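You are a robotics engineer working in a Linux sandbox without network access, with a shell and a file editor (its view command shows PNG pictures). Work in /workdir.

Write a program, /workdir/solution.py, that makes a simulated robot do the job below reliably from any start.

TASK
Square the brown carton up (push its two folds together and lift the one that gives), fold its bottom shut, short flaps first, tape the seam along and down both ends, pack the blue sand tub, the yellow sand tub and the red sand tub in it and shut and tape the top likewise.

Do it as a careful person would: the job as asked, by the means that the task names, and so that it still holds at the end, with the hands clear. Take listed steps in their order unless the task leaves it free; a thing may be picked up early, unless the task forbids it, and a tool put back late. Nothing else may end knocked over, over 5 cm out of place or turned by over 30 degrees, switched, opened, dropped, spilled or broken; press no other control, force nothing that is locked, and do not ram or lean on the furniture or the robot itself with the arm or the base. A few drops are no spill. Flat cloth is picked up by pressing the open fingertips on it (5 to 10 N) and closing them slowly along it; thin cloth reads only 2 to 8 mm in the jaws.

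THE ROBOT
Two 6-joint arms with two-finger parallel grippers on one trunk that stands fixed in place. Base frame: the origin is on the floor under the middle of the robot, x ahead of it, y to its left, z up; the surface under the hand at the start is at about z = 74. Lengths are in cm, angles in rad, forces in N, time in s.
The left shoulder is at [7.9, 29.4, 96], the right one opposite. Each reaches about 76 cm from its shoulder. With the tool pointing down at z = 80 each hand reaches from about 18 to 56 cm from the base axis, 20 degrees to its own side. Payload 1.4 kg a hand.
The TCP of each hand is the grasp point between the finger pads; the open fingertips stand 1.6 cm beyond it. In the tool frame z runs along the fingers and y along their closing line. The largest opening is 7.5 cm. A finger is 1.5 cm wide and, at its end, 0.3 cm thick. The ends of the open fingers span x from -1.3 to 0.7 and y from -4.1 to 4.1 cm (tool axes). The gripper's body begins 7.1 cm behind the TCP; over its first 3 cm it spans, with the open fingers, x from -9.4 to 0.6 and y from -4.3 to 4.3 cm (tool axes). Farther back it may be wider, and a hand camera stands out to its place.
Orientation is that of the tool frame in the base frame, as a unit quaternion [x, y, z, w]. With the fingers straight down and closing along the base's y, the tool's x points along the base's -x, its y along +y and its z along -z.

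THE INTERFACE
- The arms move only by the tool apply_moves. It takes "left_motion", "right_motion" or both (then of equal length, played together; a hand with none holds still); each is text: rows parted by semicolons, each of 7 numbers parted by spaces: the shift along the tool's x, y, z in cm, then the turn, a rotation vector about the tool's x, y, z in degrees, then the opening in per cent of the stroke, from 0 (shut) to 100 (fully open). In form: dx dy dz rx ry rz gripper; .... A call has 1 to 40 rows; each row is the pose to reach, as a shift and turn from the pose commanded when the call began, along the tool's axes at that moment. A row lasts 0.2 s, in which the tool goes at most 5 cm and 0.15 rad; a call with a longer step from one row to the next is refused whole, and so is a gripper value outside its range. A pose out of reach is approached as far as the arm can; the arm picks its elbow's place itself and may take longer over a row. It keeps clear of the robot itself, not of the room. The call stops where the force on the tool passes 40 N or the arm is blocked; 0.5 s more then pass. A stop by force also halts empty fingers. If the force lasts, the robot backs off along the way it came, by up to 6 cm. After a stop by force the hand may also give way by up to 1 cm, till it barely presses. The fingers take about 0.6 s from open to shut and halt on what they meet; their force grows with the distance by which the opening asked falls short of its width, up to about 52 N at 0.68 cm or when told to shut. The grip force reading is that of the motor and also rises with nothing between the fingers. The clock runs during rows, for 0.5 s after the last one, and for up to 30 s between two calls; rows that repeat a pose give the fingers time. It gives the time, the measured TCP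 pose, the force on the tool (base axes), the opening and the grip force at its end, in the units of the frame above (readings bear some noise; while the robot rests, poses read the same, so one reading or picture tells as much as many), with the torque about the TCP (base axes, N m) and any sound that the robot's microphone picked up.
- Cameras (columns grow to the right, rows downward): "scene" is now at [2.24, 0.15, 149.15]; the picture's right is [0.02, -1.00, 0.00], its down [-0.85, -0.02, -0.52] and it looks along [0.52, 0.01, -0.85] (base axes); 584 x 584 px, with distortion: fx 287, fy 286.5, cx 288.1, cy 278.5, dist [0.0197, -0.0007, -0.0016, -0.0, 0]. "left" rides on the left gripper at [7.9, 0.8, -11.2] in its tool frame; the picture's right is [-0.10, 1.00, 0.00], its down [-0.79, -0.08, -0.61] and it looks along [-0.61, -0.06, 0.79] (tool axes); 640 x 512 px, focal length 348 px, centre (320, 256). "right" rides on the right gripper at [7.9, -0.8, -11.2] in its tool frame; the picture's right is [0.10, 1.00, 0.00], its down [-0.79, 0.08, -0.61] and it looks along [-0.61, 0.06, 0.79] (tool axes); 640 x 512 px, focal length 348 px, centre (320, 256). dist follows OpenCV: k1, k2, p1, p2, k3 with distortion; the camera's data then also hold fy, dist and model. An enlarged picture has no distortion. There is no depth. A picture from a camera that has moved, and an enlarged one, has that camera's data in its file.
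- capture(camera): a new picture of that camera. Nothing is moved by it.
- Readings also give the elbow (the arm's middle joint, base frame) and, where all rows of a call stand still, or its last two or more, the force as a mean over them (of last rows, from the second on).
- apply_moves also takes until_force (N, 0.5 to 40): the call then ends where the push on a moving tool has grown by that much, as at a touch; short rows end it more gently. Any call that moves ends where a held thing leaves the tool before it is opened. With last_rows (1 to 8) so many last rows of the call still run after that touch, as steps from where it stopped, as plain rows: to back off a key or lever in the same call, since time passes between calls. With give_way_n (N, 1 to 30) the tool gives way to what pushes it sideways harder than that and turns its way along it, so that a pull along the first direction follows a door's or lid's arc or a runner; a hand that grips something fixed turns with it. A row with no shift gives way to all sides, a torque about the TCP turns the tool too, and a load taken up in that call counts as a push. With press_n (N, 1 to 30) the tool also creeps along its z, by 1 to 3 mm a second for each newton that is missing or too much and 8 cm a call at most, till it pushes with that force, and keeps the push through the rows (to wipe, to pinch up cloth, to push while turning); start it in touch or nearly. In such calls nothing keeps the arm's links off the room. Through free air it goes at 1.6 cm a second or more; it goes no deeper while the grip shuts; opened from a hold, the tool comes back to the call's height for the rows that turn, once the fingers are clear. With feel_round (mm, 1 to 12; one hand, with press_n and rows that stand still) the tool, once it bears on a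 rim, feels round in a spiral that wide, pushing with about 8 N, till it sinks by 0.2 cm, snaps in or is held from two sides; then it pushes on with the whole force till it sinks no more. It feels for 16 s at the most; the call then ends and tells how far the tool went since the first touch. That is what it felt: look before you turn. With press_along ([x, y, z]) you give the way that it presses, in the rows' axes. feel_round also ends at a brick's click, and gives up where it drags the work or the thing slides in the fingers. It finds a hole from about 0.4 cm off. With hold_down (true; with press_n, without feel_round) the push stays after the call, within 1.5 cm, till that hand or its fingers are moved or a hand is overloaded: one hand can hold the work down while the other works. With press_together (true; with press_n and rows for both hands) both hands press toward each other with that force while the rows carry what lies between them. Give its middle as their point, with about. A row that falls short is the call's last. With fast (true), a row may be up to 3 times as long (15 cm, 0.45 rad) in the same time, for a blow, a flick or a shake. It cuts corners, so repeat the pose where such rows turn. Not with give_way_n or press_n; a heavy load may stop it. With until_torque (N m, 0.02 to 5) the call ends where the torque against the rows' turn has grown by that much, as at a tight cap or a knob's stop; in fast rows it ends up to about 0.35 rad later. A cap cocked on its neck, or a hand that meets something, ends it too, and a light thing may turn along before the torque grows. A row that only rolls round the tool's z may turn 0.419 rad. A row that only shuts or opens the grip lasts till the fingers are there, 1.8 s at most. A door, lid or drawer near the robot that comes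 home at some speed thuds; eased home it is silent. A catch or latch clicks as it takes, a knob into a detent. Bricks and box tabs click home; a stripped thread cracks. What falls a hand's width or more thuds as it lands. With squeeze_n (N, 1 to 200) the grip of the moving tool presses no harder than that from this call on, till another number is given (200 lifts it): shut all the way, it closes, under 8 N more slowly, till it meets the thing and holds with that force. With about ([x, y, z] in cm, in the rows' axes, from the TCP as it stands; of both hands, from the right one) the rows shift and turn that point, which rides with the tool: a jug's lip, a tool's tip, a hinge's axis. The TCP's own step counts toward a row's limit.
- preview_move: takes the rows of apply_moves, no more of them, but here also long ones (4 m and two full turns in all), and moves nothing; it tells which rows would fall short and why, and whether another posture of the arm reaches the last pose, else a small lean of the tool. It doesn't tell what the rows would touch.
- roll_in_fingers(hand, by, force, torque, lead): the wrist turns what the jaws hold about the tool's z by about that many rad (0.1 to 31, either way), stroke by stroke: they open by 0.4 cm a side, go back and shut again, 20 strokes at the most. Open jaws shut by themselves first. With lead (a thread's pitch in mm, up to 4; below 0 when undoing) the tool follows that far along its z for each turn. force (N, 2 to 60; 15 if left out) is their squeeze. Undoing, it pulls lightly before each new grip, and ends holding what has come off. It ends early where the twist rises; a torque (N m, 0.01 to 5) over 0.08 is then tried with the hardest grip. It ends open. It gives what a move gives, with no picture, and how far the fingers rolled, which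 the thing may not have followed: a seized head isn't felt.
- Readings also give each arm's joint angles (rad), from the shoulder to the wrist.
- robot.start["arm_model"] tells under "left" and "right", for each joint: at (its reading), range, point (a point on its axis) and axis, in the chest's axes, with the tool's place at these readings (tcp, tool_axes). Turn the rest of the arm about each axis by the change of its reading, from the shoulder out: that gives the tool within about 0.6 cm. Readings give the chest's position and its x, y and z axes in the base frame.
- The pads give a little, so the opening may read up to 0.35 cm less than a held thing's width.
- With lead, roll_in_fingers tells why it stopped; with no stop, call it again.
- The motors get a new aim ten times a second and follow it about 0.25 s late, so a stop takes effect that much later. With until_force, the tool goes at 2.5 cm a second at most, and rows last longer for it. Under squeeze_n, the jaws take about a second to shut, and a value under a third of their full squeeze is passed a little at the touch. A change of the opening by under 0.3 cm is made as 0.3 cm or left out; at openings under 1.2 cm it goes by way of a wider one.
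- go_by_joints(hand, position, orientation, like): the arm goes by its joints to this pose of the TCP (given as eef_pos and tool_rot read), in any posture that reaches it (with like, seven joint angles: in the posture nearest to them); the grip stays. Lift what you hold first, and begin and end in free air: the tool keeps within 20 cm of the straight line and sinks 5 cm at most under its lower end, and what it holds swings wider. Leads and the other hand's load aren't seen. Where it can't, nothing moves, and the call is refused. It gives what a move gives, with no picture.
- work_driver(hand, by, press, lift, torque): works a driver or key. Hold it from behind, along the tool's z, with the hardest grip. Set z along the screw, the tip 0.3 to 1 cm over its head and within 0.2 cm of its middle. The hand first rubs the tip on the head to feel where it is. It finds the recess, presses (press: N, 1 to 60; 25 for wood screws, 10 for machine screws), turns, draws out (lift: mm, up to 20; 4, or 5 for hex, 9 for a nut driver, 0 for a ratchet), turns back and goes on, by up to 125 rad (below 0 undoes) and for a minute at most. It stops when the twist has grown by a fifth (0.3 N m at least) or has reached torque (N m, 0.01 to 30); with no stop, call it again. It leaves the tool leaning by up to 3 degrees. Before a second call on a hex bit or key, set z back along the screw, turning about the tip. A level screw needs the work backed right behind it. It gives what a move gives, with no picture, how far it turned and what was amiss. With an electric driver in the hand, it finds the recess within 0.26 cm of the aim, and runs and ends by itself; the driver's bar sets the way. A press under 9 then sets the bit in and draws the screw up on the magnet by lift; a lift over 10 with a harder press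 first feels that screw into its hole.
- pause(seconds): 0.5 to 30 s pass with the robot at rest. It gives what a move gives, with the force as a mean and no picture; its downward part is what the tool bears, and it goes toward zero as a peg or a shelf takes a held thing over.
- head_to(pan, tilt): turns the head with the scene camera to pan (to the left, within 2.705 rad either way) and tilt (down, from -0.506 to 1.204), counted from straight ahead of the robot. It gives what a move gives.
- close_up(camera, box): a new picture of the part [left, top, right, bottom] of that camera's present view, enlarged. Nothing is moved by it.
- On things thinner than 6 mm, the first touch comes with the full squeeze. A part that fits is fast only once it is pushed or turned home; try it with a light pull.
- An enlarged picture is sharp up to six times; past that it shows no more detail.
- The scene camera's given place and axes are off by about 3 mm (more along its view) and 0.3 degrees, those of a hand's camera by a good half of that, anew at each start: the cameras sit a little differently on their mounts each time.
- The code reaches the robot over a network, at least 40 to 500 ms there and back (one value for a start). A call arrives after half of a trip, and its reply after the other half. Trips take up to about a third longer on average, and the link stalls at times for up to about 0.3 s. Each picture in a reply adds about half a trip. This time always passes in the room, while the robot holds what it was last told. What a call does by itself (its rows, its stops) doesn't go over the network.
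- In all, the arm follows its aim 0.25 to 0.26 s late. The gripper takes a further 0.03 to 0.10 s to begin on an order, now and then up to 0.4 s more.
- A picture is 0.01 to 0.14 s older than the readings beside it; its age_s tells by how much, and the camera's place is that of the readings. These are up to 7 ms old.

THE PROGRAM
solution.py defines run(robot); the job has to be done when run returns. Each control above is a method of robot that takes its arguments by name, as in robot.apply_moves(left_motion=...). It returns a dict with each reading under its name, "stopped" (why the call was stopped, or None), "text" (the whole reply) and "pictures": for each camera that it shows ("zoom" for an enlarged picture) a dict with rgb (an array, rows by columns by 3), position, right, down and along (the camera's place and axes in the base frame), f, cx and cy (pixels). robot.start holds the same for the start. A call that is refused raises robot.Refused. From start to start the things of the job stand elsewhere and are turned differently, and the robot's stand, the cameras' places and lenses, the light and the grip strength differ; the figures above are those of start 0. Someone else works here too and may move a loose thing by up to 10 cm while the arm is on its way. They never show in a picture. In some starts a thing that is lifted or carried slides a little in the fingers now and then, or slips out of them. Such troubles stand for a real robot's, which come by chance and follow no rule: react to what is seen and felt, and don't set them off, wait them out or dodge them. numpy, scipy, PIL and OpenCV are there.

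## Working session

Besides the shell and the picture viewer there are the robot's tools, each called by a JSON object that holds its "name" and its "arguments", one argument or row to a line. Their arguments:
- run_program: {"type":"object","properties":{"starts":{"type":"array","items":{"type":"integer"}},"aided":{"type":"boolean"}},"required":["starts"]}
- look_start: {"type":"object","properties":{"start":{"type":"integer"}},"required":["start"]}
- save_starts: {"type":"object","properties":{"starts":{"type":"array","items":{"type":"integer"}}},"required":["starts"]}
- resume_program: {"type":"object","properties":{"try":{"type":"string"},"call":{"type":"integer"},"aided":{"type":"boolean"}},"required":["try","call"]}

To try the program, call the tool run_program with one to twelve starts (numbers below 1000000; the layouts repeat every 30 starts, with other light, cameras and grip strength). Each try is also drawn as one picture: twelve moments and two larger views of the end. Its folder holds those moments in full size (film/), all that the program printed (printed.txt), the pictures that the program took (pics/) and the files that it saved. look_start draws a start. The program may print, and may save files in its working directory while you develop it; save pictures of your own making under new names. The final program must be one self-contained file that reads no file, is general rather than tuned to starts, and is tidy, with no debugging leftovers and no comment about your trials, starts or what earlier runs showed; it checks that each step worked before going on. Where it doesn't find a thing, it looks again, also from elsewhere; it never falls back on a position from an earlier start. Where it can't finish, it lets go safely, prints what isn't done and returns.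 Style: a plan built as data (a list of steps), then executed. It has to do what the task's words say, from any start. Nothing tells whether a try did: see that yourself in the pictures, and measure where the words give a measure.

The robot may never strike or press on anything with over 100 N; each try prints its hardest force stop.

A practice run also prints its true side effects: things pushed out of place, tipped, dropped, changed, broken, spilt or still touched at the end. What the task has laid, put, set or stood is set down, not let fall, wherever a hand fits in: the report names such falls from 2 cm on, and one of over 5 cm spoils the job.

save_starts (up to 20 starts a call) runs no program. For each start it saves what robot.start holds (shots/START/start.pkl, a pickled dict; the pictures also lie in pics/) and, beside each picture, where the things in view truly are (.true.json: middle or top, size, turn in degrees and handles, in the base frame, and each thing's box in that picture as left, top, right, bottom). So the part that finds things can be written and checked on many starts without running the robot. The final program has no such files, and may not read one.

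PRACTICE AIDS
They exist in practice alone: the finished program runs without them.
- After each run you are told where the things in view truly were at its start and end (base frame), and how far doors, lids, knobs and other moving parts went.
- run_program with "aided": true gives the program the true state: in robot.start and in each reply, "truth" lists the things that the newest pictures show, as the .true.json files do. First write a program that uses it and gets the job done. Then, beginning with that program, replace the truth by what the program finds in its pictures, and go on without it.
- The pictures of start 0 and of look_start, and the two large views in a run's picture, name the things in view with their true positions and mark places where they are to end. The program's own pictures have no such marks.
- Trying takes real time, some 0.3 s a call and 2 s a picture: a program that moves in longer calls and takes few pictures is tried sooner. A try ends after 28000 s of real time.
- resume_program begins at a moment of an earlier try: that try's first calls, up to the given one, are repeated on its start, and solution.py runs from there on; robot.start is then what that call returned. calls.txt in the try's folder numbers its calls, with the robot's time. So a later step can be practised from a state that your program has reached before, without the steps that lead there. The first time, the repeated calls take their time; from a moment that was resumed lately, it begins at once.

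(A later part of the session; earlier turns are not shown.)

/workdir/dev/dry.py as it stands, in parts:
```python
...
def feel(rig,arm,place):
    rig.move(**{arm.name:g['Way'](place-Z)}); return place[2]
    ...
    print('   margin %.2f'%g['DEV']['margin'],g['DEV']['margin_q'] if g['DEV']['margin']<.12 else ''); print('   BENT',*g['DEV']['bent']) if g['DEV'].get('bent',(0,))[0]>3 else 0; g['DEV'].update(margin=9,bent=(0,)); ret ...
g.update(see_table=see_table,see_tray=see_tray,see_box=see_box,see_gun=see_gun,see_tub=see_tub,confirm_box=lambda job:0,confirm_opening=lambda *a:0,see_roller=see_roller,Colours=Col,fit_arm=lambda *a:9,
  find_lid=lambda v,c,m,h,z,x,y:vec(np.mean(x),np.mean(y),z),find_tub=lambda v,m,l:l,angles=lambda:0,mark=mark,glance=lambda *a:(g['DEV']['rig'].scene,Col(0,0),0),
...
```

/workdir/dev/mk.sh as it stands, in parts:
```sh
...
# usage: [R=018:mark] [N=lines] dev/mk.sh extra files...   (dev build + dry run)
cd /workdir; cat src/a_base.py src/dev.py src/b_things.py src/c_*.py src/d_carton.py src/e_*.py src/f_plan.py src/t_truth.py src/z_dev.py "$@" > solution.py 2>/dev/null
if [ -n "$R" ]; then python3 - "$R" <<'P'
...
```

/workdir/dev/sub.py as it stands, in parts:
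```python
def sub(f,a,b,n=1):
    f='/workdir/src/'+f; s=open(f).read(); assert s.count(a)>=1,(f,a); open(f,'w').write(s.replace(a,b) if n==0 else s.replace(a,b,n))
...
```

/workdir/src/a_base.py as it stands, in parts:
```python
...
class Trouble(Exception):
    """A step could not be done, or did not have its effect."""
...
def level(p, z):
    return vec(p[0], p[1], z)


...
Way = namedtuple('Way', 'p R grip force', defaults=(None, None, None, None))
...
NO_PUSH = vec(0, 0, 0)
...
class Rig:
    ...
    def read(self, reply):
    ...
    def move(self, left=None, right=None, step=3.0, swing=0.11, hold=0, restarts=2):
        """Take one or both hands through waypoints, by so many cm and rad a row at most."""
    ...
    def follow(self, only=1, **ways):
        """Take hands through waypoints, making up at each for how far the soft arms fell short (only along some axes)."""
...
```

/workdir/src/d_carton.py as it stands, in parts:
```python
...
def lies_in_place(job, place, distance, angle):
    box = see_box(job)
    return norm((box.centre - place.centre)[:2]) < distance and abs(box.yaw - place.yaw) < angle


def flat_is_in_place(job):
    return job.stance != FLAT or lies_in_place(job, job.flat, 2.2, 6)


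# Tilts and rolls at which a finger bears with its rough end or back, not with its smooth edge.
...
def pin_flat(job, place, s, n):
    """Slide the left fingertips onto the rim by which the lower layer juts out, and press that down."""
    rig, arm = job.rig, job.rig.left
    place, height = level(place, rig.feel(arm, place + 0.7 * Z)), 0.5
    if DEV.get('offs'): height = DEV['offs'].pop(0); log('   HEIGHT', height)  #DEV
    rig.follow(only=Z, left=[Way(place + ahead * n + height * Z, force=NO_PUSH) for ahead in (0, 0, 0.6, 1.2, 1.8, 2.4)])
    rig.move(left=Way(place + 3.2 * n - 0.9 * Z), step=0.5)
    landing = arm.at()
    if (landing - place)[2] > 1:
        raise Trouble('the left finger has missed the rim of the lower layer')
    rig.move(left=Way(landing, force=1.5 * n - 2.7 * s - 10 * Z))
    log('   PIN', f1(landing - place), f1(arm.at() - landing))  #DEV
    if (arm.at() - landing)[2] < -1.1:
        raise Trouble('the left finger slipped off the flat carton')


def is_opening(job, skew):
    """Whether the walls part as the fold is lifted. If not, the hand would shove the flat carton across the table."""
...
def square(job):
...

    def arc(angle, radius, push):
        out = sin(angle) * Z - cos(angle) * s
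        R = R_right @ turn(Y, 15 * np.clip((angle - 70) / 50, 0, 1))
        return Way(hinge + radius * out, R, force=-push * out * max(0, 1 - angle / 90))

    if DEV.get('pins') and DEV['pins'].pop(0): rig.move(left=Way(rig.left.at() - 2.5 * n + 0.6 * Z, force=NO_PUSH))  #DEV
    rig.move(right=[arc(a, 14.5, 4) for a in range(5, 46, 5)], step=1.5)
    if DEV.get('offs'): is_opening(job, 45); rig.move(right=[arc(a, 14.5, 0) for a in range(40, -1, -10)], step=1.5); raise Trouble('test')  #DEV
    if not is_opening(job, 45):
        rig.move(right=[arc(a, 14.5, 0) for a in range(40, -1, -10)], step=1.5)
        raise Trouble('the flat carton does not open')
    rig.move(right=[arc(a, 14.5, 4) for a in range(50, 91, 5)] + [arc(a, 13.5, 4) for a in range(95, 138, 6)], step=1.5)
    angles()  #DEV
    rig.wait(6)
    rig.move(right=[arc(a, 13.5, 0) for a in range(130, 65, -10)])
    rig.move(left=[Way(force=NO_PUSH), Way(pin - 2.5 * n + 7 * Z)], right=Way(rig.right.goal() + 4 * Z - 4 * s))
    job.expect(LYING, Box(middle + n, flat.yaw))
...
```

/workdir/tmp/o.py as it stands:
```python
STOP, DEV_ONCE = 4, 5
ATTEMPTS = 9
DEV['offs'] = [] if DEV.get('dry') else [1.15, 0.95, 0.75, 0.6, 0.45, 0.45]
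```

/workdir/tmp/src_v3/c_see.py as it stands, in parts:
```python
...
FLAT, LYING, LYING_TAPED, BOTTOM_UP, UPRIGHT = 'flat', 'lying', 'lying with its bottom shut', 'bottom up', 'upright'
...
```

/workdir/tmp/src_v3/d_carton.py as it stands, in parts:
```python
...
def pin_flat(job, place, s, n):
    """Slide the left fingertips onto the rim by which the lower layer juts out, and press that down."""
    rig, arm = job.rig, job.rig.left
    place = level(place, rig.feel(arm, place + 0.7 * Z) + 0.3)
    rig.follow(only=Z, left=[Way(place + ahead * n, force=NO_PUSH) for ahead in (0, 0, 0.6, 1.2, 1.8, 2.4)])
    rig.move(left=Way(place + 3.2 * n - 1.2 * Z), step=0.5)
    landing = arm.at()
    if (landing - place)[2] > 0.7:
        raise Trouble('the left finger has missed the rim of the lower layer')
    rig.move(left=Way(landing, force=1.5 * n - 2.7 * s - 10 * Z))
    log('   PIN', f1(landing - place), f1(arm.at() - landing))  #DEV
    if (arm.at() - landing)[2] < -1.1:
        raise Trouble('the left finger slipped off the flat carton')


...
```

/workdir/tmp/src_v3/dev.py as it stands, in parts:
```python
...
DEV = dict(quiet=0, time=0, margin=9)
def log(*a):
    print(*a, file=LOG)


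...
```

{"name": "run_program", "arguments": {
  "starts": [1,53,47,11,5],
  "aided": true
}}

```text
start 1: the program ran to its end; ended at 532 s after 287 calls; force stops 0; side effects: none; picture: runs/123_start1/film.png
truly, at the start (base frame, cm): brown carton middle [46.4, -19.4, 74.2], turned -78.0 degrees; blue sand tub middle [48.6, 13.9, 76.5], turned -108.0 degrees; brown carton inside top [42.1, -20.3, 81.8], turned -78.0 degrees; yellow sand tub middle [51.6, 4.6, 76.5], turned -70.0 degrees; red sand tub middle [57.7, 12.4, 76.5], turned -101.0 degrees; brown carton left bottom flap middle [37.4, -17.7, 74.8], turned to 0.0 degrees (shut 90.0, open 0.0); brown carton front bottom flap middle [37.8, -21.3, 74.2], turned to 0.0 degrees (shut 90.0, open 0.0); brown carton left wall middle [45.7, -15.9, 74.8], turned to 2.0 degrees (shut 90.0, open 0.0); brown carton back bottom flap middle [41.0, -35.9, 75.1], turned to 0.0 degrees (shut 90.0, open 0.0); folded yellow t-shirt middle [51.8, 35.8, 77.1], turned -89.0 degrees; brown carton left top flap middle [54.0, -14.1, 74.8], turned to 0.0 degrees (shut 90.0, open 0.0); brown carton back wall middle [49.7, -34.0, 75.1], turned to 178.0 degrees (shut 90.0, open 0.0); brown carton front top flap middle [55.1, -17.5, 74.2], turned to 0.0 degrees (shut 90.0, open 0.0); folded yellow t-shirt middle [52.9, 35.1, 75.0], turned -91.0 degrees; brown carton back top flap middle [58.3, -32.1, 75.1], turned to 0.0 degrees (shut 90.0, open 0.0); order tray middle [52.7, 9.3, 74.6], turned -89.0 degrees
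truly, at the end (base frame, cm): brown carton middle [53.4, -19.3, 74.2], turned -91.0 degrees; blue sand tub middle [48.6, 13.9, 76.5], turned -108.0 degrees; brown carton inside top [49.0, -19.2, 81.9], turned -91.0 degrees; yellow sand tub middle [51.6, 4.6, 76.5], turned -70.0 degrees; red sand tub middle [57.7, 12.4, 76.5], turned -101.0 degrees; brown carton back bottom flap middle [44.2, -33.7, 78.3], turned to 0.4 degrees (shut 90.0, open 0.0); brown carton right bottom flap middle [44.6, -37.4, 76.1], turned to 0.0 degrees (shut 90.0, open 0.0); folded yellow t-shirt middle [51.8, 35.8, 77.1], turned -89.0 degrees; folded yellow t-shirt middle [52.9, 35.1, 75.0], turned -91.0 degrees; brown carton back wall middle [53.1, -33.8, 78.3], turned to 165.6 degrees (shut 90.0, open 0.0)
truly, parts that move: brown carton left bottom flap turns from 90 (shut) to 0 (open) degrees: 0 at the start, -0.8 to 0.4 on the way, -0.8 at the end; brown carton front bottom flap turns from 90 (shut) to 0 (open) degrees: 0 at the start, -0.1 to 0.2 on the way, -0 at the end; brown carton left wall turns from 90 (shut) to 0 (open) degrees: 2 at the start, 2 to 43.9 on the way, 14.4 at the end; brown carton back bottom flap turns from 90 (shut) to 0 (open) degrees: 0 at the start, 0 to 0.4 on the way, 0.4 at the end; brown carton left top flap turns from 90 (shut) to 0 (open) degrees: 0 at the start, 0 to 0 on the way, 0 at the end; brown carton back wall turns from 90 (shut) to 0 (open) degrees: 178 at the start, 136.1 to 178 on the way, 165.6 at the end; brown carton front top flap turns from 90 (shut) to 0 (open) degrees: 0 at the start, 0 to 0.2 on the way, 0.2 at the end; brown carton back top flap turns from 90 (shut) to 0 (open) degrees: 0 at the start, 0 to 0 on the way, 0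 at the end
Trouble with "square the carton": the left finger has missed the rim of the lower layer.
Trouble with "square the carton": the left finger has missed the rim of the lower layer.
Trouble with "square the carton": test.
Trouble with "square the carton": test.
Trouble with "square the carton": the flat carton slid from under the left finger.

start 53: the program ran to its end; ended at 546 s after 283 calls; force stops 0; side effects: none; picture: runs/123_start53/film.png
truly, at the start (base frame, cm): brown carton middle [41.4, -25.7, 74.2], turned -85.0 degrees; blue sand tub middle [49.1, 4.8, 76.5], turned -113.0 degrees; brown carton inside top [36.9, -26.0, 81.8], turned -85.0 degrees; yellow sand tub middle [51.3, -4.8, 76.5], turned -75.0 degrees; red sand tub middle [58.0, 2.5, 76.5], turned -106.0 degrees; brown carton front bottom flap middle [32.5, -26.4, 74.2], turned to 0.0 degrees (shut 90.0, open 0.0); brown carton left bottom flap middle [32.6, -22.9, 74.8], turned to 0.0 degrees (shut 90.0, open 0.0); brown carton left wall middle [41.0, -22.2, 74.8], turned to 2.0 degrees (shut 90.0, open 0.0); brown carton back bottom flap middle [33.8, -41.4, 75.1], turned to 0.0 degrees (shut 90.0, open 0.0); brown carton back wall middle [42.7, -40.6, 75.1], turned to 178.0 degrees (shut 90.0, open 0.0); brown carton left top flap middle [49.5, -21.4, 74.8], turned to 0.0 degrees (shut 90.0, open 0.0); brown carton front top flap middle [50.2, -24.9, 74.2], turned to 0.0 degrees (shut 90.0, open 0.0); brown carton back top flap middle [51.5, -39.8, 75.1], turned to 0.0 degrees (shut 90.0, open 0.0); folded yellow t-shirt middle [46.8, 25.8, 77.1], turned -89.0 degrees; folded yellow t-shirt middle [47.9, 25.1, 75.0], turned -91.0 degrees; order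 tray middle [52.8, -0.2, 74.6], turned -94.0 degrees
truly, at the end (base frame, cm): brown carton middle [52.8, -22.8, 74.2], turned -93.0 degrees; blue sand tub middle [49.1, 4.8, 76.5], turned -113.0 degrees; brown carton inside top [48.3, -22.6, 81.9], turned -93.0 degrees; yellow sand tub middle [49.3, -4.2, 76.5], turned -75.0 degrees; red sand tub middle [58.0, 2.5, 76.5], turned -106.0 degrees; brown carton back bottom flap middle [43.2, -36.9, 78.3], turned to 0.0 degrees (shut 90.0, open 0.0); brown carton right bottom flap middle [43.4, -40.7, 76.0], turned to 0.0 degrees (shut 90.0, open 0.0); folded yellow t-shirt middle [46.8, 25.8, 77.1], turned -89.0 degrees; folded yellow t-shirt middle [47.9, 25.1, 75.0], turned -91.0 degrees; brown carton back wall middle [52.1, -37.3, 78.3], turned to 165.7 degrees (shut 90.0, open 0.0); red tape gun middle [50.4, -66.9, 76.9], turned -8.0 degrees; brown carton front bottom flap middle [43.9, -22.4, 74.2], turned to -0.0 degrees (shut 90.0, open 0.0); brown carton left bottom flap middle [44.5, -18.6, 76.5], turned to -0.6 degrees (shut 90.0, open 0.0)
truly, parts that move: brown carton front bottom flap turns from 90 (shut) to 0 (open) degrees: 0 at the start, -0.1 to 0.1 on the way, -0 at the end; brown carton left bottom flap turns from 90 (shut) to 0 (open) degrees: 0 at the start, -1.3 to 0.5 on the way, -0.6 at the end; brown carton left wall turns from 90 (shut) to 0 (open) degrees: 2 at the start, 2 to 43.8 on the way, 14.3 at the end; brown carton back bottom flap turns from 90 (shut) to 0 (open) degrees: 0 at the start, 0 to 0 on the way, 0 at the end; brown carton back wall turns from 90 (shut) to 0 (open) degrees: 178 at the start, 136.2 to 178 on the way, 165.7 at the end; brown carton left top flap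 turns from 90 (shut) to 0 (open) degrees: 0 at the start, 0 to 0 on the way, 0 at the end; brown carton front top flap turns from 90 (shut) to 0 (open) degrees: 0 at the start, 0 to 0.4 on the way, 0.3 at the end; brown carton back top flap turns from 90 (shut) to 0 (open) degrees: 0 at the start, 0 to 0 on the way, 0 at the end
Trouble with "square the carton": the left finger has missed the rim of the lower layer.
Trouble with "square the carton": test.
Trouble with "square the carton": the flat carton slid from under the left finger.
Trouble with "square the carton": the flat carton slid from under the left finger.
Trouble with "square the carton": test.

start 47: the program ran to its end; ended at 527 s after 286 calls; force stops 0; side effects: none; picture: runs/123_start47/film.png
truly, at the start (base frame, cm): blue sand tub middle [49.8, 7.0, 76.5], turned -88.0 degrees; brown carton inside top [49.9, -22.3, 81.8], turned -105.0 degrees; yellow sand tub middle [55.7, -0.9, 76.5], turned -51.0 degrees; red sand tub middle [58.8, 8.5, 76.5], turned -81.0 degrees; brown carton back bottom flap middle [41.7, -35.6, 75.1], turned to 0.0 degrees (shut 90.0, open 0.0); brown carton front bottom flap middle [45.7, -21.2, 74.2], turned to 0.0 degrees (shut 90.0, open 0.0); brown carton left bottom flap middle [47.0, -17.9, 74.8], turned to 0.0 degrees (shut 90.0, open 0.0); brown carton back wall middle [50.3, -38.0, 75.1], turned to 178.0 degrees (shut 90.0, open 0.0); brown carton left wall middle [55.2, -20.1, 74.8], turned to 2.0 degrees (shut 90.0, open 0.0); brown carton back top flap middle [58.9, -40.3, 75.1], turned to 0.0 degrees (shut 90.0, open 0.0); brown carton front top flap middle [62.8, -25.8, 74.2], turned to 0.0 degrees (shut 90.0, open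 0.0); brown carton left top flap middle [63.3, -22.3, 74.8], turned to 0.0 degrees (shut 90.0, open 0.0); folded yellow t-shirt middle [56.8, 30.8, 77.1], turned -89.0 degrees; folded yellow t-shirt middle [57.9, 30.1, 75.0], turned -91.0 degrees; order tray middle [55.2, 4.0, 74.6], turned -69.0 degrees
truly, at the end (base frame, cm): brown carton middle [58.2, -20.7, 74.2], turned -92.0 degrees; blue sand tub middle [49.8, 7.0, 76.5], turned -88.0 degrees; brown carton inside top [53.8, -20.6, 81.9], turned -92.0 degrees; yellow sand tub middle [55.5, -0.3, 76.5], turned -58.0 degrees; red sand tub middle [58.8, 8.5, 76.5], turned -81.0 degrees; brown carton back bottom flap middle [48.8, -34.9, 78.1], turned to 0.4 degrees (shut 90.0, open 0.0); brown carton right bottom flap middle [49.0, -38.7, 76.0], turned to 0.0 degrees (shut 90.0, open 0.0); folded yellow t-shirt middle [56.8, 30.8, 77.1], turned -89.0 degrees; folded yellow t-shirt middle [57.9, 30.1, 75.0], turned -91.0 degrees
truly, parts that move: brown carton back bottom flap turns from 90 (shut) to 0 (open) degrees: 0 at the start, 0 to 0.4 on the way, 0.4 at the end; brown carton front bottom flap turns from 90 (shut) to 0 (open) degrees: 0 at the start, -0.2 to 0.1 on the way, -0 at the end; brown carton left bottom flap turns from 90 (shut) to 0 (open) degrees: 0 at the start, -1 to 0.4 on the way, 0.1 at the end; brown carton back wall turns from 90 (shut) to 0 (open) degrees: 178 at the start, 137.4 to 178 on the way, 166.2 at the end; brown carton left wall turns from 90 (shut) to 0 (open) degrees: 2 at the start, 2 to 42.6 on the way, 13.8 at the end; brown carton back top flap turns from 90 (shut) to 0 (open) degrees: 0 at the start, 0 to 0 on the way, 0 at the end; brown carton front top flap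 turns from 90 (shut) to 0 (open) degrees: 0 at the start, 0 to 0.2 on the way, 0.2 at the end; brown carton left top flap turns from 90 (shut) to 0 (open) degrees: 0 at the start, 0 to 0 on the way, 0 at the end
Trouble with "square the carton": the left finger has missed the rim of the lower layer.
Trouble with "square the carton": the left finger has missed the rim of the lower layer.
Trouble with "square the carton": test.
Trouble with "square the carton": the flat carton slid from under the left finger.
Trouble with "square the carton": test.

start 11: the program ran to its end; ended at 517 s after 283 calls; force stops 0; side effects: none; picture: runs/123_start11/film.png
truly, at the start (base frame, cm): blue sand tub middle [47.7, 8.3, 76.5], turned -96.0 degrees; brown carton inside top [42.8, -21.9, 81.8], turned -97.0 degrees; yellow sand tub middle [52.6, -0.2, 76.5], turned -58.0 degrees; red sand tub middle [56.9, 8.7, 76.5], turned -89.0 degrees; brown carton left bottom flap middle [39.2, -18.0, 74.8], turned to 0.0 degrees (shut 90.0, open 0.0); brown carton front bottom flap middle [38.4, -21.4, 74.2], turned to 0.0 degrees (shut 90.0, open 0.0); brown carton left wall middle [47.7, -18.9, 74.8], turned to 2.0 degrees (shut 90.0, open 0.0); brown carton back bottom flap middle [36.7, -36.3, 75.1], turned to 0.0 degrees (shut 90.0, open 0.0); folded yellow t-shirt middle [51.8, 30.8, 77.1], turned -89.0 degrees; brown carton back wall middle [45.6, -37.3, 75.1], turned to 178.0 degrees (shut 90.0, open 0.0); folded yellow t-shirt middle [52.9, 30.1, 75.0], turned -91.0 degrees; brown carton left top flap middle [56.1, -19.9, 74.8], turned to 0.0 degrees (shut 90.0, open 0.0); brown carton front top flap middle [56.1, -23.4, 74.2], turned to 0.0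 degrees (shut 90.0, open 0.0); order tray middle [52.7, 4.6, 74.6], turned -77.0 degrees; brown carton back top flap middle [54.4, -38.3, 75.1], turned to 0.0 degrees (shut 90.0, open 0.0)
truly, at the end (base frame, cm): brown carton middle [54.8, -19.8, 74.2], turned -94.0 degrees; blue sand tub middle [47.7, 8.3, 76.5], turned -96.0 degrees; brown carton inside top [50.3, -19.5, 81.8], turned -94.0 degrees; yellow sand tub middle [52.6, -0.2, 76.5], turned -58.0 degrees; red sand tub middle [56.9, 8.7, 76.5], turned -89.0 degrees; brown carton right bottom flap middle [45.1, -37.6, 76.0], turned to 0.0 degrees (shut 90.0, open 0.0); brown carton back bottom flap middle [45.0, -33.8, 78.1], turned to 0.4 degrees (shut 90.0, open 0.0); folded yellow t-shirt middle [51.8, 30.8, 77.1], turned -89.0 degrees; folded yellow t-shirt middle [52.9, 30.1, 75.0], turned -91.0 degrees; brown carton back wall middle [53.8, -34.3, 78.1], turned to 166.3 degrees (shut 90.0, open 0.0)
truly, parts that move: brown carton left bottom flap turns from 90 (shut) to 0 (open) degrees: 0 at the start, -1.5 to 0.4 on the way, -1.3 at the end; brown carton front bottom flap turns from 90 (shut) to 0 (open) degrees: 0 at the start, -0.1 to 0.1 on the way, 0 at the end; brown carton left wall turns from 90 (shut) to 0 (open) degrees: 2 at the start, 2 to 43.1 on the way, 13.7 at the end; brown carton back bottom flap turns from 90 (shut) to 0 (open) degrees: 0 at the start, 0 to 0.4 on the way, 0.4 at the end; brown carton back wall turns from 90 (shut) to 0 (open) degrees: 178 at the start, 136.9 to 178 on the way, 166.3 at the end; brown carton left top flap turns from 90 (shut) to 0 (open) degrees: 0 at the start, 0 to 0 on the way, 0 at the end; brown carton front top flap turns from 90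 (shut) to 0 (open) degrees: 0 at the start, 0 to 0.3 on the way, 0.3 at the end; brown carton back top flap turns from 90 (shut) to 0 (open) degrees: 0 at the start, 0 to 0 on the way, 0 at the end
Trouble with "square the carton": the left finger has missed the rim of the lower layer.
Trouble with "square the carton": the left finger has missed the rim of the lower layer.
Trouble with "square the carton": test.
Trouble with "square the carton": the flat carton slid from under the left finger.
Trouble with "square the carton": the flat carton slid from under the left finger.

start 5: the program ran to its end; ended at 585 s after 307 calls; force stops 0; side effects: none; picture: runs/123_start5/film.png
truly, at the start (base frame, cm): brown carton middle [42.8, -6.4, 74.2], turned -90.0 degrees; blue sand tub middle [47.8, 23.9, 76.5], turned -122.0 degrees; brown carton inside top [38.3, -6.4, 81.8], turned -90.0 degrees; yellow sand tub middle [48.4, 14.1, 76.5], turned -85.0 degrees; red sand tub middle [56.2, 20.2, 76.5], turned -116.0 degrees; brown carton left bottom flap middle [34.3, -2.9, 74.8], turned to 0.0 degrees (shut 90.0, open 0.0); brown carton front bottom flap middle [33.9, -6.4, 74.2], turned to 0.0 degrees (shut 90.0, open 0.0); brown carton back bottom flap middle [34.0, -21.4, 75.1], turned to 0.0 degrees (shut 90.0, open 0.0); brown carton left wall middle [42.8, -2.9, 74.8], turned to 2.0 degrees (shut 90.0, open 0.0); brown carton back wall middle [42.9, -21.4, 75.1], turned to 178.0 degrees (shut 90.0, open 0.0); brown carton left top flap middle [51.3, -2.8, 74.8], turned to 0.0 degrees (shut 90.0, open 0.0); brown carton front top flap middle [51.7, -6.3, 74.2], turned to 0.0 degrees (shut 90.0, open 0.0); order tray middle [50.6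, 18.4, 74.6], turned -104.0 degrees; brown carton back top flap middle [51.7, -21.3, 75.1], turned to 0.0 degrees (shut 90.0, open 0.0); folded yellow t-shirt middle [46.8, 45.8, 77.1], turned -89.0 degrees; folded yellow t-shirt middle [47.9, 45.1, 75.0], turned -91.0 degrees
truly, at the end (base frame, cm): brown carton middle [52.8, -5.5, 74.2], turned -91.0 degrees; blue sand tub middle [47.8, 23.9, 76.5], turned -122.0 degrees; brown carton inside top [48.3, -5.5, 81.9], turned -91.0 degrees; yellow sand tub middle [48.4, 14.1, 76.5], turned -85.0 degrees; red sand tub middle [56.2, 20.2, 76.5], turned -116.0 degrees; folded yellow t-shirt middle [46.8, 45.8, 77.1], turned -89.0 degrees; folded yellow t-shirt middle [47.9, 45.1, 75.0], turned -91.0 degrees; tea towel middle [47.7, -63.9, 76.1], its own corners [[36.5, -64.5, 74.1], [45.6, -68.7, 74.1], [60.5, -66.2, 74.1], [46.2, -66.6, 79.9]], 20% lying open; brown carton right bottom flap middle [44.1, -23.7, 76.1], turned to 0.0 degrees (shut 90.0, open 0.0); brown carton back bottom flap middle [43.7, -19.9, 78.4], turned to 0.0 degrees (shut 90.0, open 0.0); order tray middle [50.6, 18.4, 74.6], turned -104.0 degrees
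truly, parts that move: brown carton left bottom flap turns from 90 (shut) to 0 (open) degrees: 0 at the start, -1.1 to 0.6 on the way, 0.6 at the end; brown carton front bottom flap turns from 90 (shut) to 0 (open) degrees: 0 at the start, -0.5 to 0.5 on the way, -0 at the end; brown carton back bottom flap turns from 90 (shut) to 0 (open) degrees: 0 at the start, 0 to 0 on the way, 0 at the end; brown carton left wall turns from 90 (shut) to 0 (open) degrees: 2 at the start, 2 to 44.4 on the way, 14.7 at the end; brown carton back wall turns from 90 (shut) to 0 (open) degrees: 178 at the start, 135.6 to 178 on the way, 165.3 at the end; brown carton left top flap turns from 90 (shut) to 0 (open) degrees: 0 at the start, 0 to 0 on the way, 0 at the end; brown carton front top flap turns from 90 (shut) to 0 (open) degrees: 0 at the start, 0 to 0.2 on the way, 0.2 at the end; brown carton back top flap turns from 90 (shut) to 0 (open) degrees: 0 at the start, 0 to 0 on the way, 0 at the end
Trouble with "square the carton": the left finger has missed the rim of the lower layer.
Trouble with "square the carton": test.
Trouble with "square the carton": test.
Trouble with "square the carton": the flat carton slid from under the left finger.
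Trouble with "square the carton": test.
```

```bash
cd /workdir && sed -i 's/confirm_opening=lambda \*a:0/is_opening=lambda *a:1/' dev/dry.py; cat > tmp/pins2.py <<'E'
import glob,re,sys
for f in sorted(glob.glob('runs/%s*/log.txt'%sys.argv[1])):
    L=open(f).read().split('\n')
    print('###',f)
    for i,l in enumerate(L):
        if l.startswith('   HEIGHT'):
            j=next(k for k in range(i,len(L)) if L[k].startswith('TROUBLE') or L[k].startswith('==') or k==len(L)-1)
            before=[x for x in L[:i] if 'ANG' in x][-1]
            box=[x for x in L[:i] if 'BOX' in x][-1]
            seg=L[i:j+1]
            z=[re.findall(r'miss \(\S+ \S+ (\S+)\)',x)[0] for x in seg if x.startswith('   F l')]
            print(l.strip(),'lw',re.findall(r'lw=(\S+)',before)[0],'lbf',re.findall(r'lbf=(\S+)',before)[0],'err',re.findall(r'err (\(.*?\))',box)[0],' '.join(z[-4:]),[x.strip() for x in seg if 'PIN' in x],[x.strip()[:35] for x in seg if 'OPENING' in x],L[j][:40])
E
./py tmp/pins2.py 123
```

```text
### runs/123_start1/log.txt
HEIGHT 1.15 lw 2 lbf 0 err (-0.2 0.1 0.1) -0.5 -0.0 -0.2 -0.1 [] [] TROUBLE the left finger has missed the r
HEIGHT 0.95 lw 2 lbf 0 err (-0.3 0.1 0.1) -0.1 -0.7 0.0 -0.1 [] [] TROUBLE the left finger has missed the r
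HEIGHT 0.75 lw 2 lbf 0 err (-0.3 0.1 0.1) -0.3 -0.5 -0.1 -0.0 ['PIN (3.2 -0.5 0.3) (-0.4 -0.3 -0.3)'] ['OPENING (0.9 -0.5 0.1 0.3) misfit 0'] TROUBLE test [('square', 1452)]
HEIGHT 0.6 lw 3 lbf 0 err (-0.2 0.1 0.1) -0.1 -0.5 -0.2 0.1 ['PIN (3.2 -0.7 0.4) (-0.4 -0.2 -0.4)'] ['OPENING (0.9 -0.7 -0.6 1.5) misfit '] TROUBLE test [('square', 1452)]
HEIGHT 0.45 lw 14 lbf 0 err (-0.2 0.1 0.1) -0.5 -0.0 -0.2 -0.0 ['PIN (3.1 -0.6 0.4) (-0.4 -0.2 -0.4)'] [] TROUBLE the flat carton slid from under 
### runs/123_start11/log.txt
HEIGHT 1.15 lw 2 lbf 0 err (-0.3 0.0 0.0) -0.2 -0.3 0.1 -0.2 [] [] TROUBLE the left finger has missed the r
HEIGHT 0.95 lw 2 lbf 0 err (-0.2 0.0 0.0) -0.5 -0.6 0.0 -0.0 [] [] TROUBLE the left finger has missed the r
HEIGHT 0.75 lw 2 lbf 0 err (-0.3 0.1 0.1) -0.5 -0.2 -0.1 0.1 ['PIN (3.2 -0.6 0.3) (-0.4 -0.3 -0.3)'] ['OPENING (0.9 -0.5 0.7 -0.5) misfit '] TROUBLE test [('square', 1452)]
HEIGHT 0.6 lw 14 lbf 0 err (-0.2 0.0 0.0) -0.3 -0.5 0.0 -0.1 ['PIN (3.3 -0.7 0.4) (-0.4 -0.3 -0.4)'] [] TROUBLE the flat carton slid from under 
HEIGHT 0.45 lw 14 lbf -1 err (-0.1 0.0 -0.0) -0.5 -0.1 -0.0 0.0 ['PIN (3.2 -0.7 0.4) (-0.3 -0.2 -0.3)'] [] TROUBLE the flat carton slid from under 
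### runs/123_start47/log.txt
HEIGHT 1.15 lw 2 lbf 0 err (0.5 -0.0 0.0) -0.5 -0.2 -0.1 -0.0 [] [] TROUBLE the left finger has missed the r
HEIGHT 0.95 lw 2 lbf 0 err (0.4 -0.0 0.0) -0.4 -0.5 0.1 -0.1 [] [] TROUBLE the left finger has missed the r
HEIGHT 0.75 lw 2 lbf 0 err (0.4 -0.0 0.1) -0.6 -0.3 -0.0 0.1 ['PIN (3.2 -0.6 0.2) (-0.3 -0.1 -0.1)'] ['OPENING (1.2 0.5 0.5 -2.7) misfit 0'] TROUBLE test [('square', 1452)]
HEIGHT 0.6 lw 13 lbf 0 err (0.5 -0.1 -0.0) -0.7 -0.1 -0.0 0.0 ['PIN (3.2 -0.3 0.3) (-0.3 -0.1 -0.1)'] [] TROUBLE the flat carton slid from under 
HEIGHT 0.45 lw 3 lbf -1 err (0.4 -0.0 -0.0) -0.6 -0.2 0.1 0.1 ['PIN (3.2 -0.7 0.3) (-0.3 -0.1 -0.2)'] ['OPENING (1.1 -0.1 -0.8 -0.8) misfit'] TROUBLE test [('square', 1452)]
### runs/123_start5/log.txtTraceback (most recent call last):
  File "/workdir/tmp/pins2.py", line 12, in <module>
    print(l.strip(),'lw',re.findall(r'lw=(\S+)',before)[0],'lbf',re.findall(r'lbf=(\S+)',before)[0],'err',re.findall(r'err (\(.*?\))',box)[0],' '.join(z[-4:]),[x.strip() for x in seg if 'PIN' in x],[x.strip()[:35] for x in seg if 'OPENING' in x],L[j][:40])
                                                                                                          ~~~~~~~~~~~~~~~~~~~~~~~~~~~~~~~~^^^
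IndexError: list index out of range
```

```bash
cd /workdir && sed -i "s/re.findall(r'err (\\\\(.\*?\\\\))',box)\[0\]/re.findall(r'err (\\\\(.*?\\\\))',box)[:1]/" tmp/pins2.py; ./py tmp/pins2.py 123 | tail -13; grep -h -B1 "TROUBLE the left finger has missed" runs/123*/log.txt | grep " l (" 
```

```text
HEIGHT 0.45 lw 3 lbf -1 err ['(0.4 -0.0 -0.0)'] -0.6 -0.2 0.1 0.1 ['PIN (3.2 -0.7 0.3) (-0.3 -0.1 -0.2)'] ['OPENING (1.1 -0.1 -0.8 -0.8) misfit'] TROUBLE test [('square', 1452)]
### runs/123_start5/log.txt
HEIGHT 1.15 lw 2 lbf 0 err [] -0.1 -0.4 -0.0 0.0 [] [] TROUBLE the left finger has missed the r
HEIGHT 0.95 lw 2 lbf 0 err [] -0.1 -0.4 0.0 0.0 ['PIN (3.4 -0.6 0.4) (-0.4 -0.4 -0.3)'] ['OPENING (1.3 -0.2 0.6 -3.5) misfit '] TROUBLE test [('square', 1452)]
HEIGHT 0.75 lw 3 lbf 0 err ['(0.2 0.7 0.1)'] -0.3 -0.2 -0.2 0.2 ['PIN (3.4 -0.6 0.3) (-0.2 -0.3 -0.3)'] ['OPENING (1.0 -0.5 0.3 -1.6) misfit '] TROUBLE test [('square', 1452)]
HEIGHT 0.6 lw 15 lbf 1 err ['(0.8 0.5 -0.1)'] -0.4 -0.1 0.0 -0.0 ['PIN (3.5 -0.7 0.3) (-0.3 -0.2 -0.2)'] [] TROUBLE the flat carton slid from under 
HEIGHT 0.45 lw 3 lbf -1 err ['(0.3 0.7 0.1)'] -0.2 -0.5 -0.1 -0.0 ['PIN (3.4 -0.6 0.3) (-0.3 -0.3 -0.3)'] ['OPENING (0.9 -0.5 0.6 -1.8) misfit '] TROUBLE test [('square', 1452)]
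### runs/123_start53/log.txt
HEIGHT 1.15 lw 2 lbf 0 err ['(0.1 -0.5 0.1)'] -0.2 -0.8 -0.1 -0.1 [] [] TROUBLE the left finger has missed the r
HEIGHT 0.95 lw 2 lbf 0 err ['(0.1 -0.5 0.1)'] -0.7 -0.2 -0.1 -0.1 ['PIN (3.1 -0.5 0.4) (-0.4 -0.2 -0.4)'] ['OPENING (0.7 -0.1 1.3 -2.0) misfit '] TROUBLE test [('square', 1452)]
HEIGHT 0.75 lw 14 lbf 0 err ['(0.2 -0.6 0.0)'] -0.2 -0.2 0.0 -0.0 ['PIN (3.3 -0.4 0.4) (-0.3 -0.1 -0.3)'] [] TROUBLE the flat carton slid from under 
HEIGHT 0.6 lw 14 lbf -1 err ['(0.2 -0.5 0.0)'] -0.2 -0.8 0.4 -0.3 ['PIN (3.3 -0.6 0.4) (-0.4 -0.1 -0.4)'] [] TROUBLE the flat carton slid from under 
HEIGHT 0.45 lw 3 lbf -1 err ['(-0.0 -0.5 0.2)'] -0.4 -0.3 0.0 -0.0 ['PIN (3.1 -0.8 0.4) (-0.5 -0.2 -0.3)'] ['OPENING (0.4 -0.4 0.3 0.3) misfit 0'] TROUBLE test [('square', 1452)]
t248 l (40.4 -20.8 73.6) e(0.2 -1.0 2.0) w0.0 
t300 l (41.1 -21.5 73.6) e(0.3 -0.9 1.9) w0.0 
t246 l (40.9 -21.0 73.5) e(0.2 -0.9 2.0) w0.0 
t295 l (41.8 -21.8 73.5) e(0.2 -1.0 1.9) w0.0 
t244 l (45.8 -22.6 73.7) e(0.5 -0.8 2.0) w0.0 
t294 l (45.8 -22.7 73.7) e(0.4 -0.8 1.9) w0.0 
t258 l (40.5 -6.6 73.5) e(0.7 -1.0 1.9) w0.0 
t250 l (40.0 -25.2 73.5) e(0.2 -0.9 2.1) w0.0 
```

```bash
cd /workdir
cat > tmp/e.py <<'E'
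from sub import *
sub('d_carton.py', '''    place, height = level(place, rig.feel(arm, place + 0.7 * Z)), 0.5
    if DEV.get('offs'): height = DEV['offs'].pop(0); log('   HEIGHT', height)  #DEV
    rig.follow(only=Z, left=[Way(place + ahead * n + height * Z, force=NO_PUSH) for ahead in (0, 0, 0.6, 1.2, 1.8, 2.4)])
''', '''    place = level(place, rig.feel(arm, place + 0.7 * Z))
    log('   HEIGHT 0.6')  #DEV
    rig.follow(only=Z, left=[Way(place + ahead * n + 0.6 * Z, force=NO_PUSH) for ahead in (0, 0, 0.6, 1.2, 1.8, 2.4)])
''')
sub('d_carton.py', "    if (landing - place)[2] > 1:\n", "    if (landing - place)[2] > 0.7:\n")
sub('d_carton.py', "    if DEV.get('offs'): is_opening(job, 45); rig.move(right=[arc(a, 14.5, 0) for a in range(40, -1, -10)], step=1.5); raise Trouble('test')  #DEV\n",
 "    if DEV.get('offs') and DEV['offs'].pop(0): is_opening(job, 45); rig.move(right=[arc(a, 14.5, 0) for a in range(40, -1, -10)], step=1.5); raise Trouble('test')  #DEV\n")
sub('d_carton.py', '''def flat_is_in_place(job):
    return job.stance != FLAT or lies_in_place(job, job.flat, 2.2, 6)
''', '''def flat_is_in_place(job):
    """A carton that gapes has to be pressed flat again, or the finger would pass under its fold."""
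    return job.stance != FLAT or lies_in_place(job, job.flat, 2.2, 6) and job.carton[3] < 9
''')
E
PYTHONPATH=dev ./py tmp/e.py && printf "STOP, DEV_ONCE = 4, 6\nATTEMPTS = 6\nDEV['offs'] = [] if DEV.get('dry') else [0, 1]\nDEV['pins'] = [] if DEV.get('dry') else [1]\n" > tmp/o.py && dev/mk.sh tmp/o.py; grep -h "BOX flat" runs/09[0-9]*/log.txt runs/1*/log.txt | awk '$NF<=3 {gsub(/[()]/,""); print int($6)}' | sort -n | uniq -c
```

```text
   margin 0.35 
DRY OK arms gap 5.9 time 64 cpu 0.7
      5 0
     98 1
    245 2
    242 3
     78 4
     15 5
```

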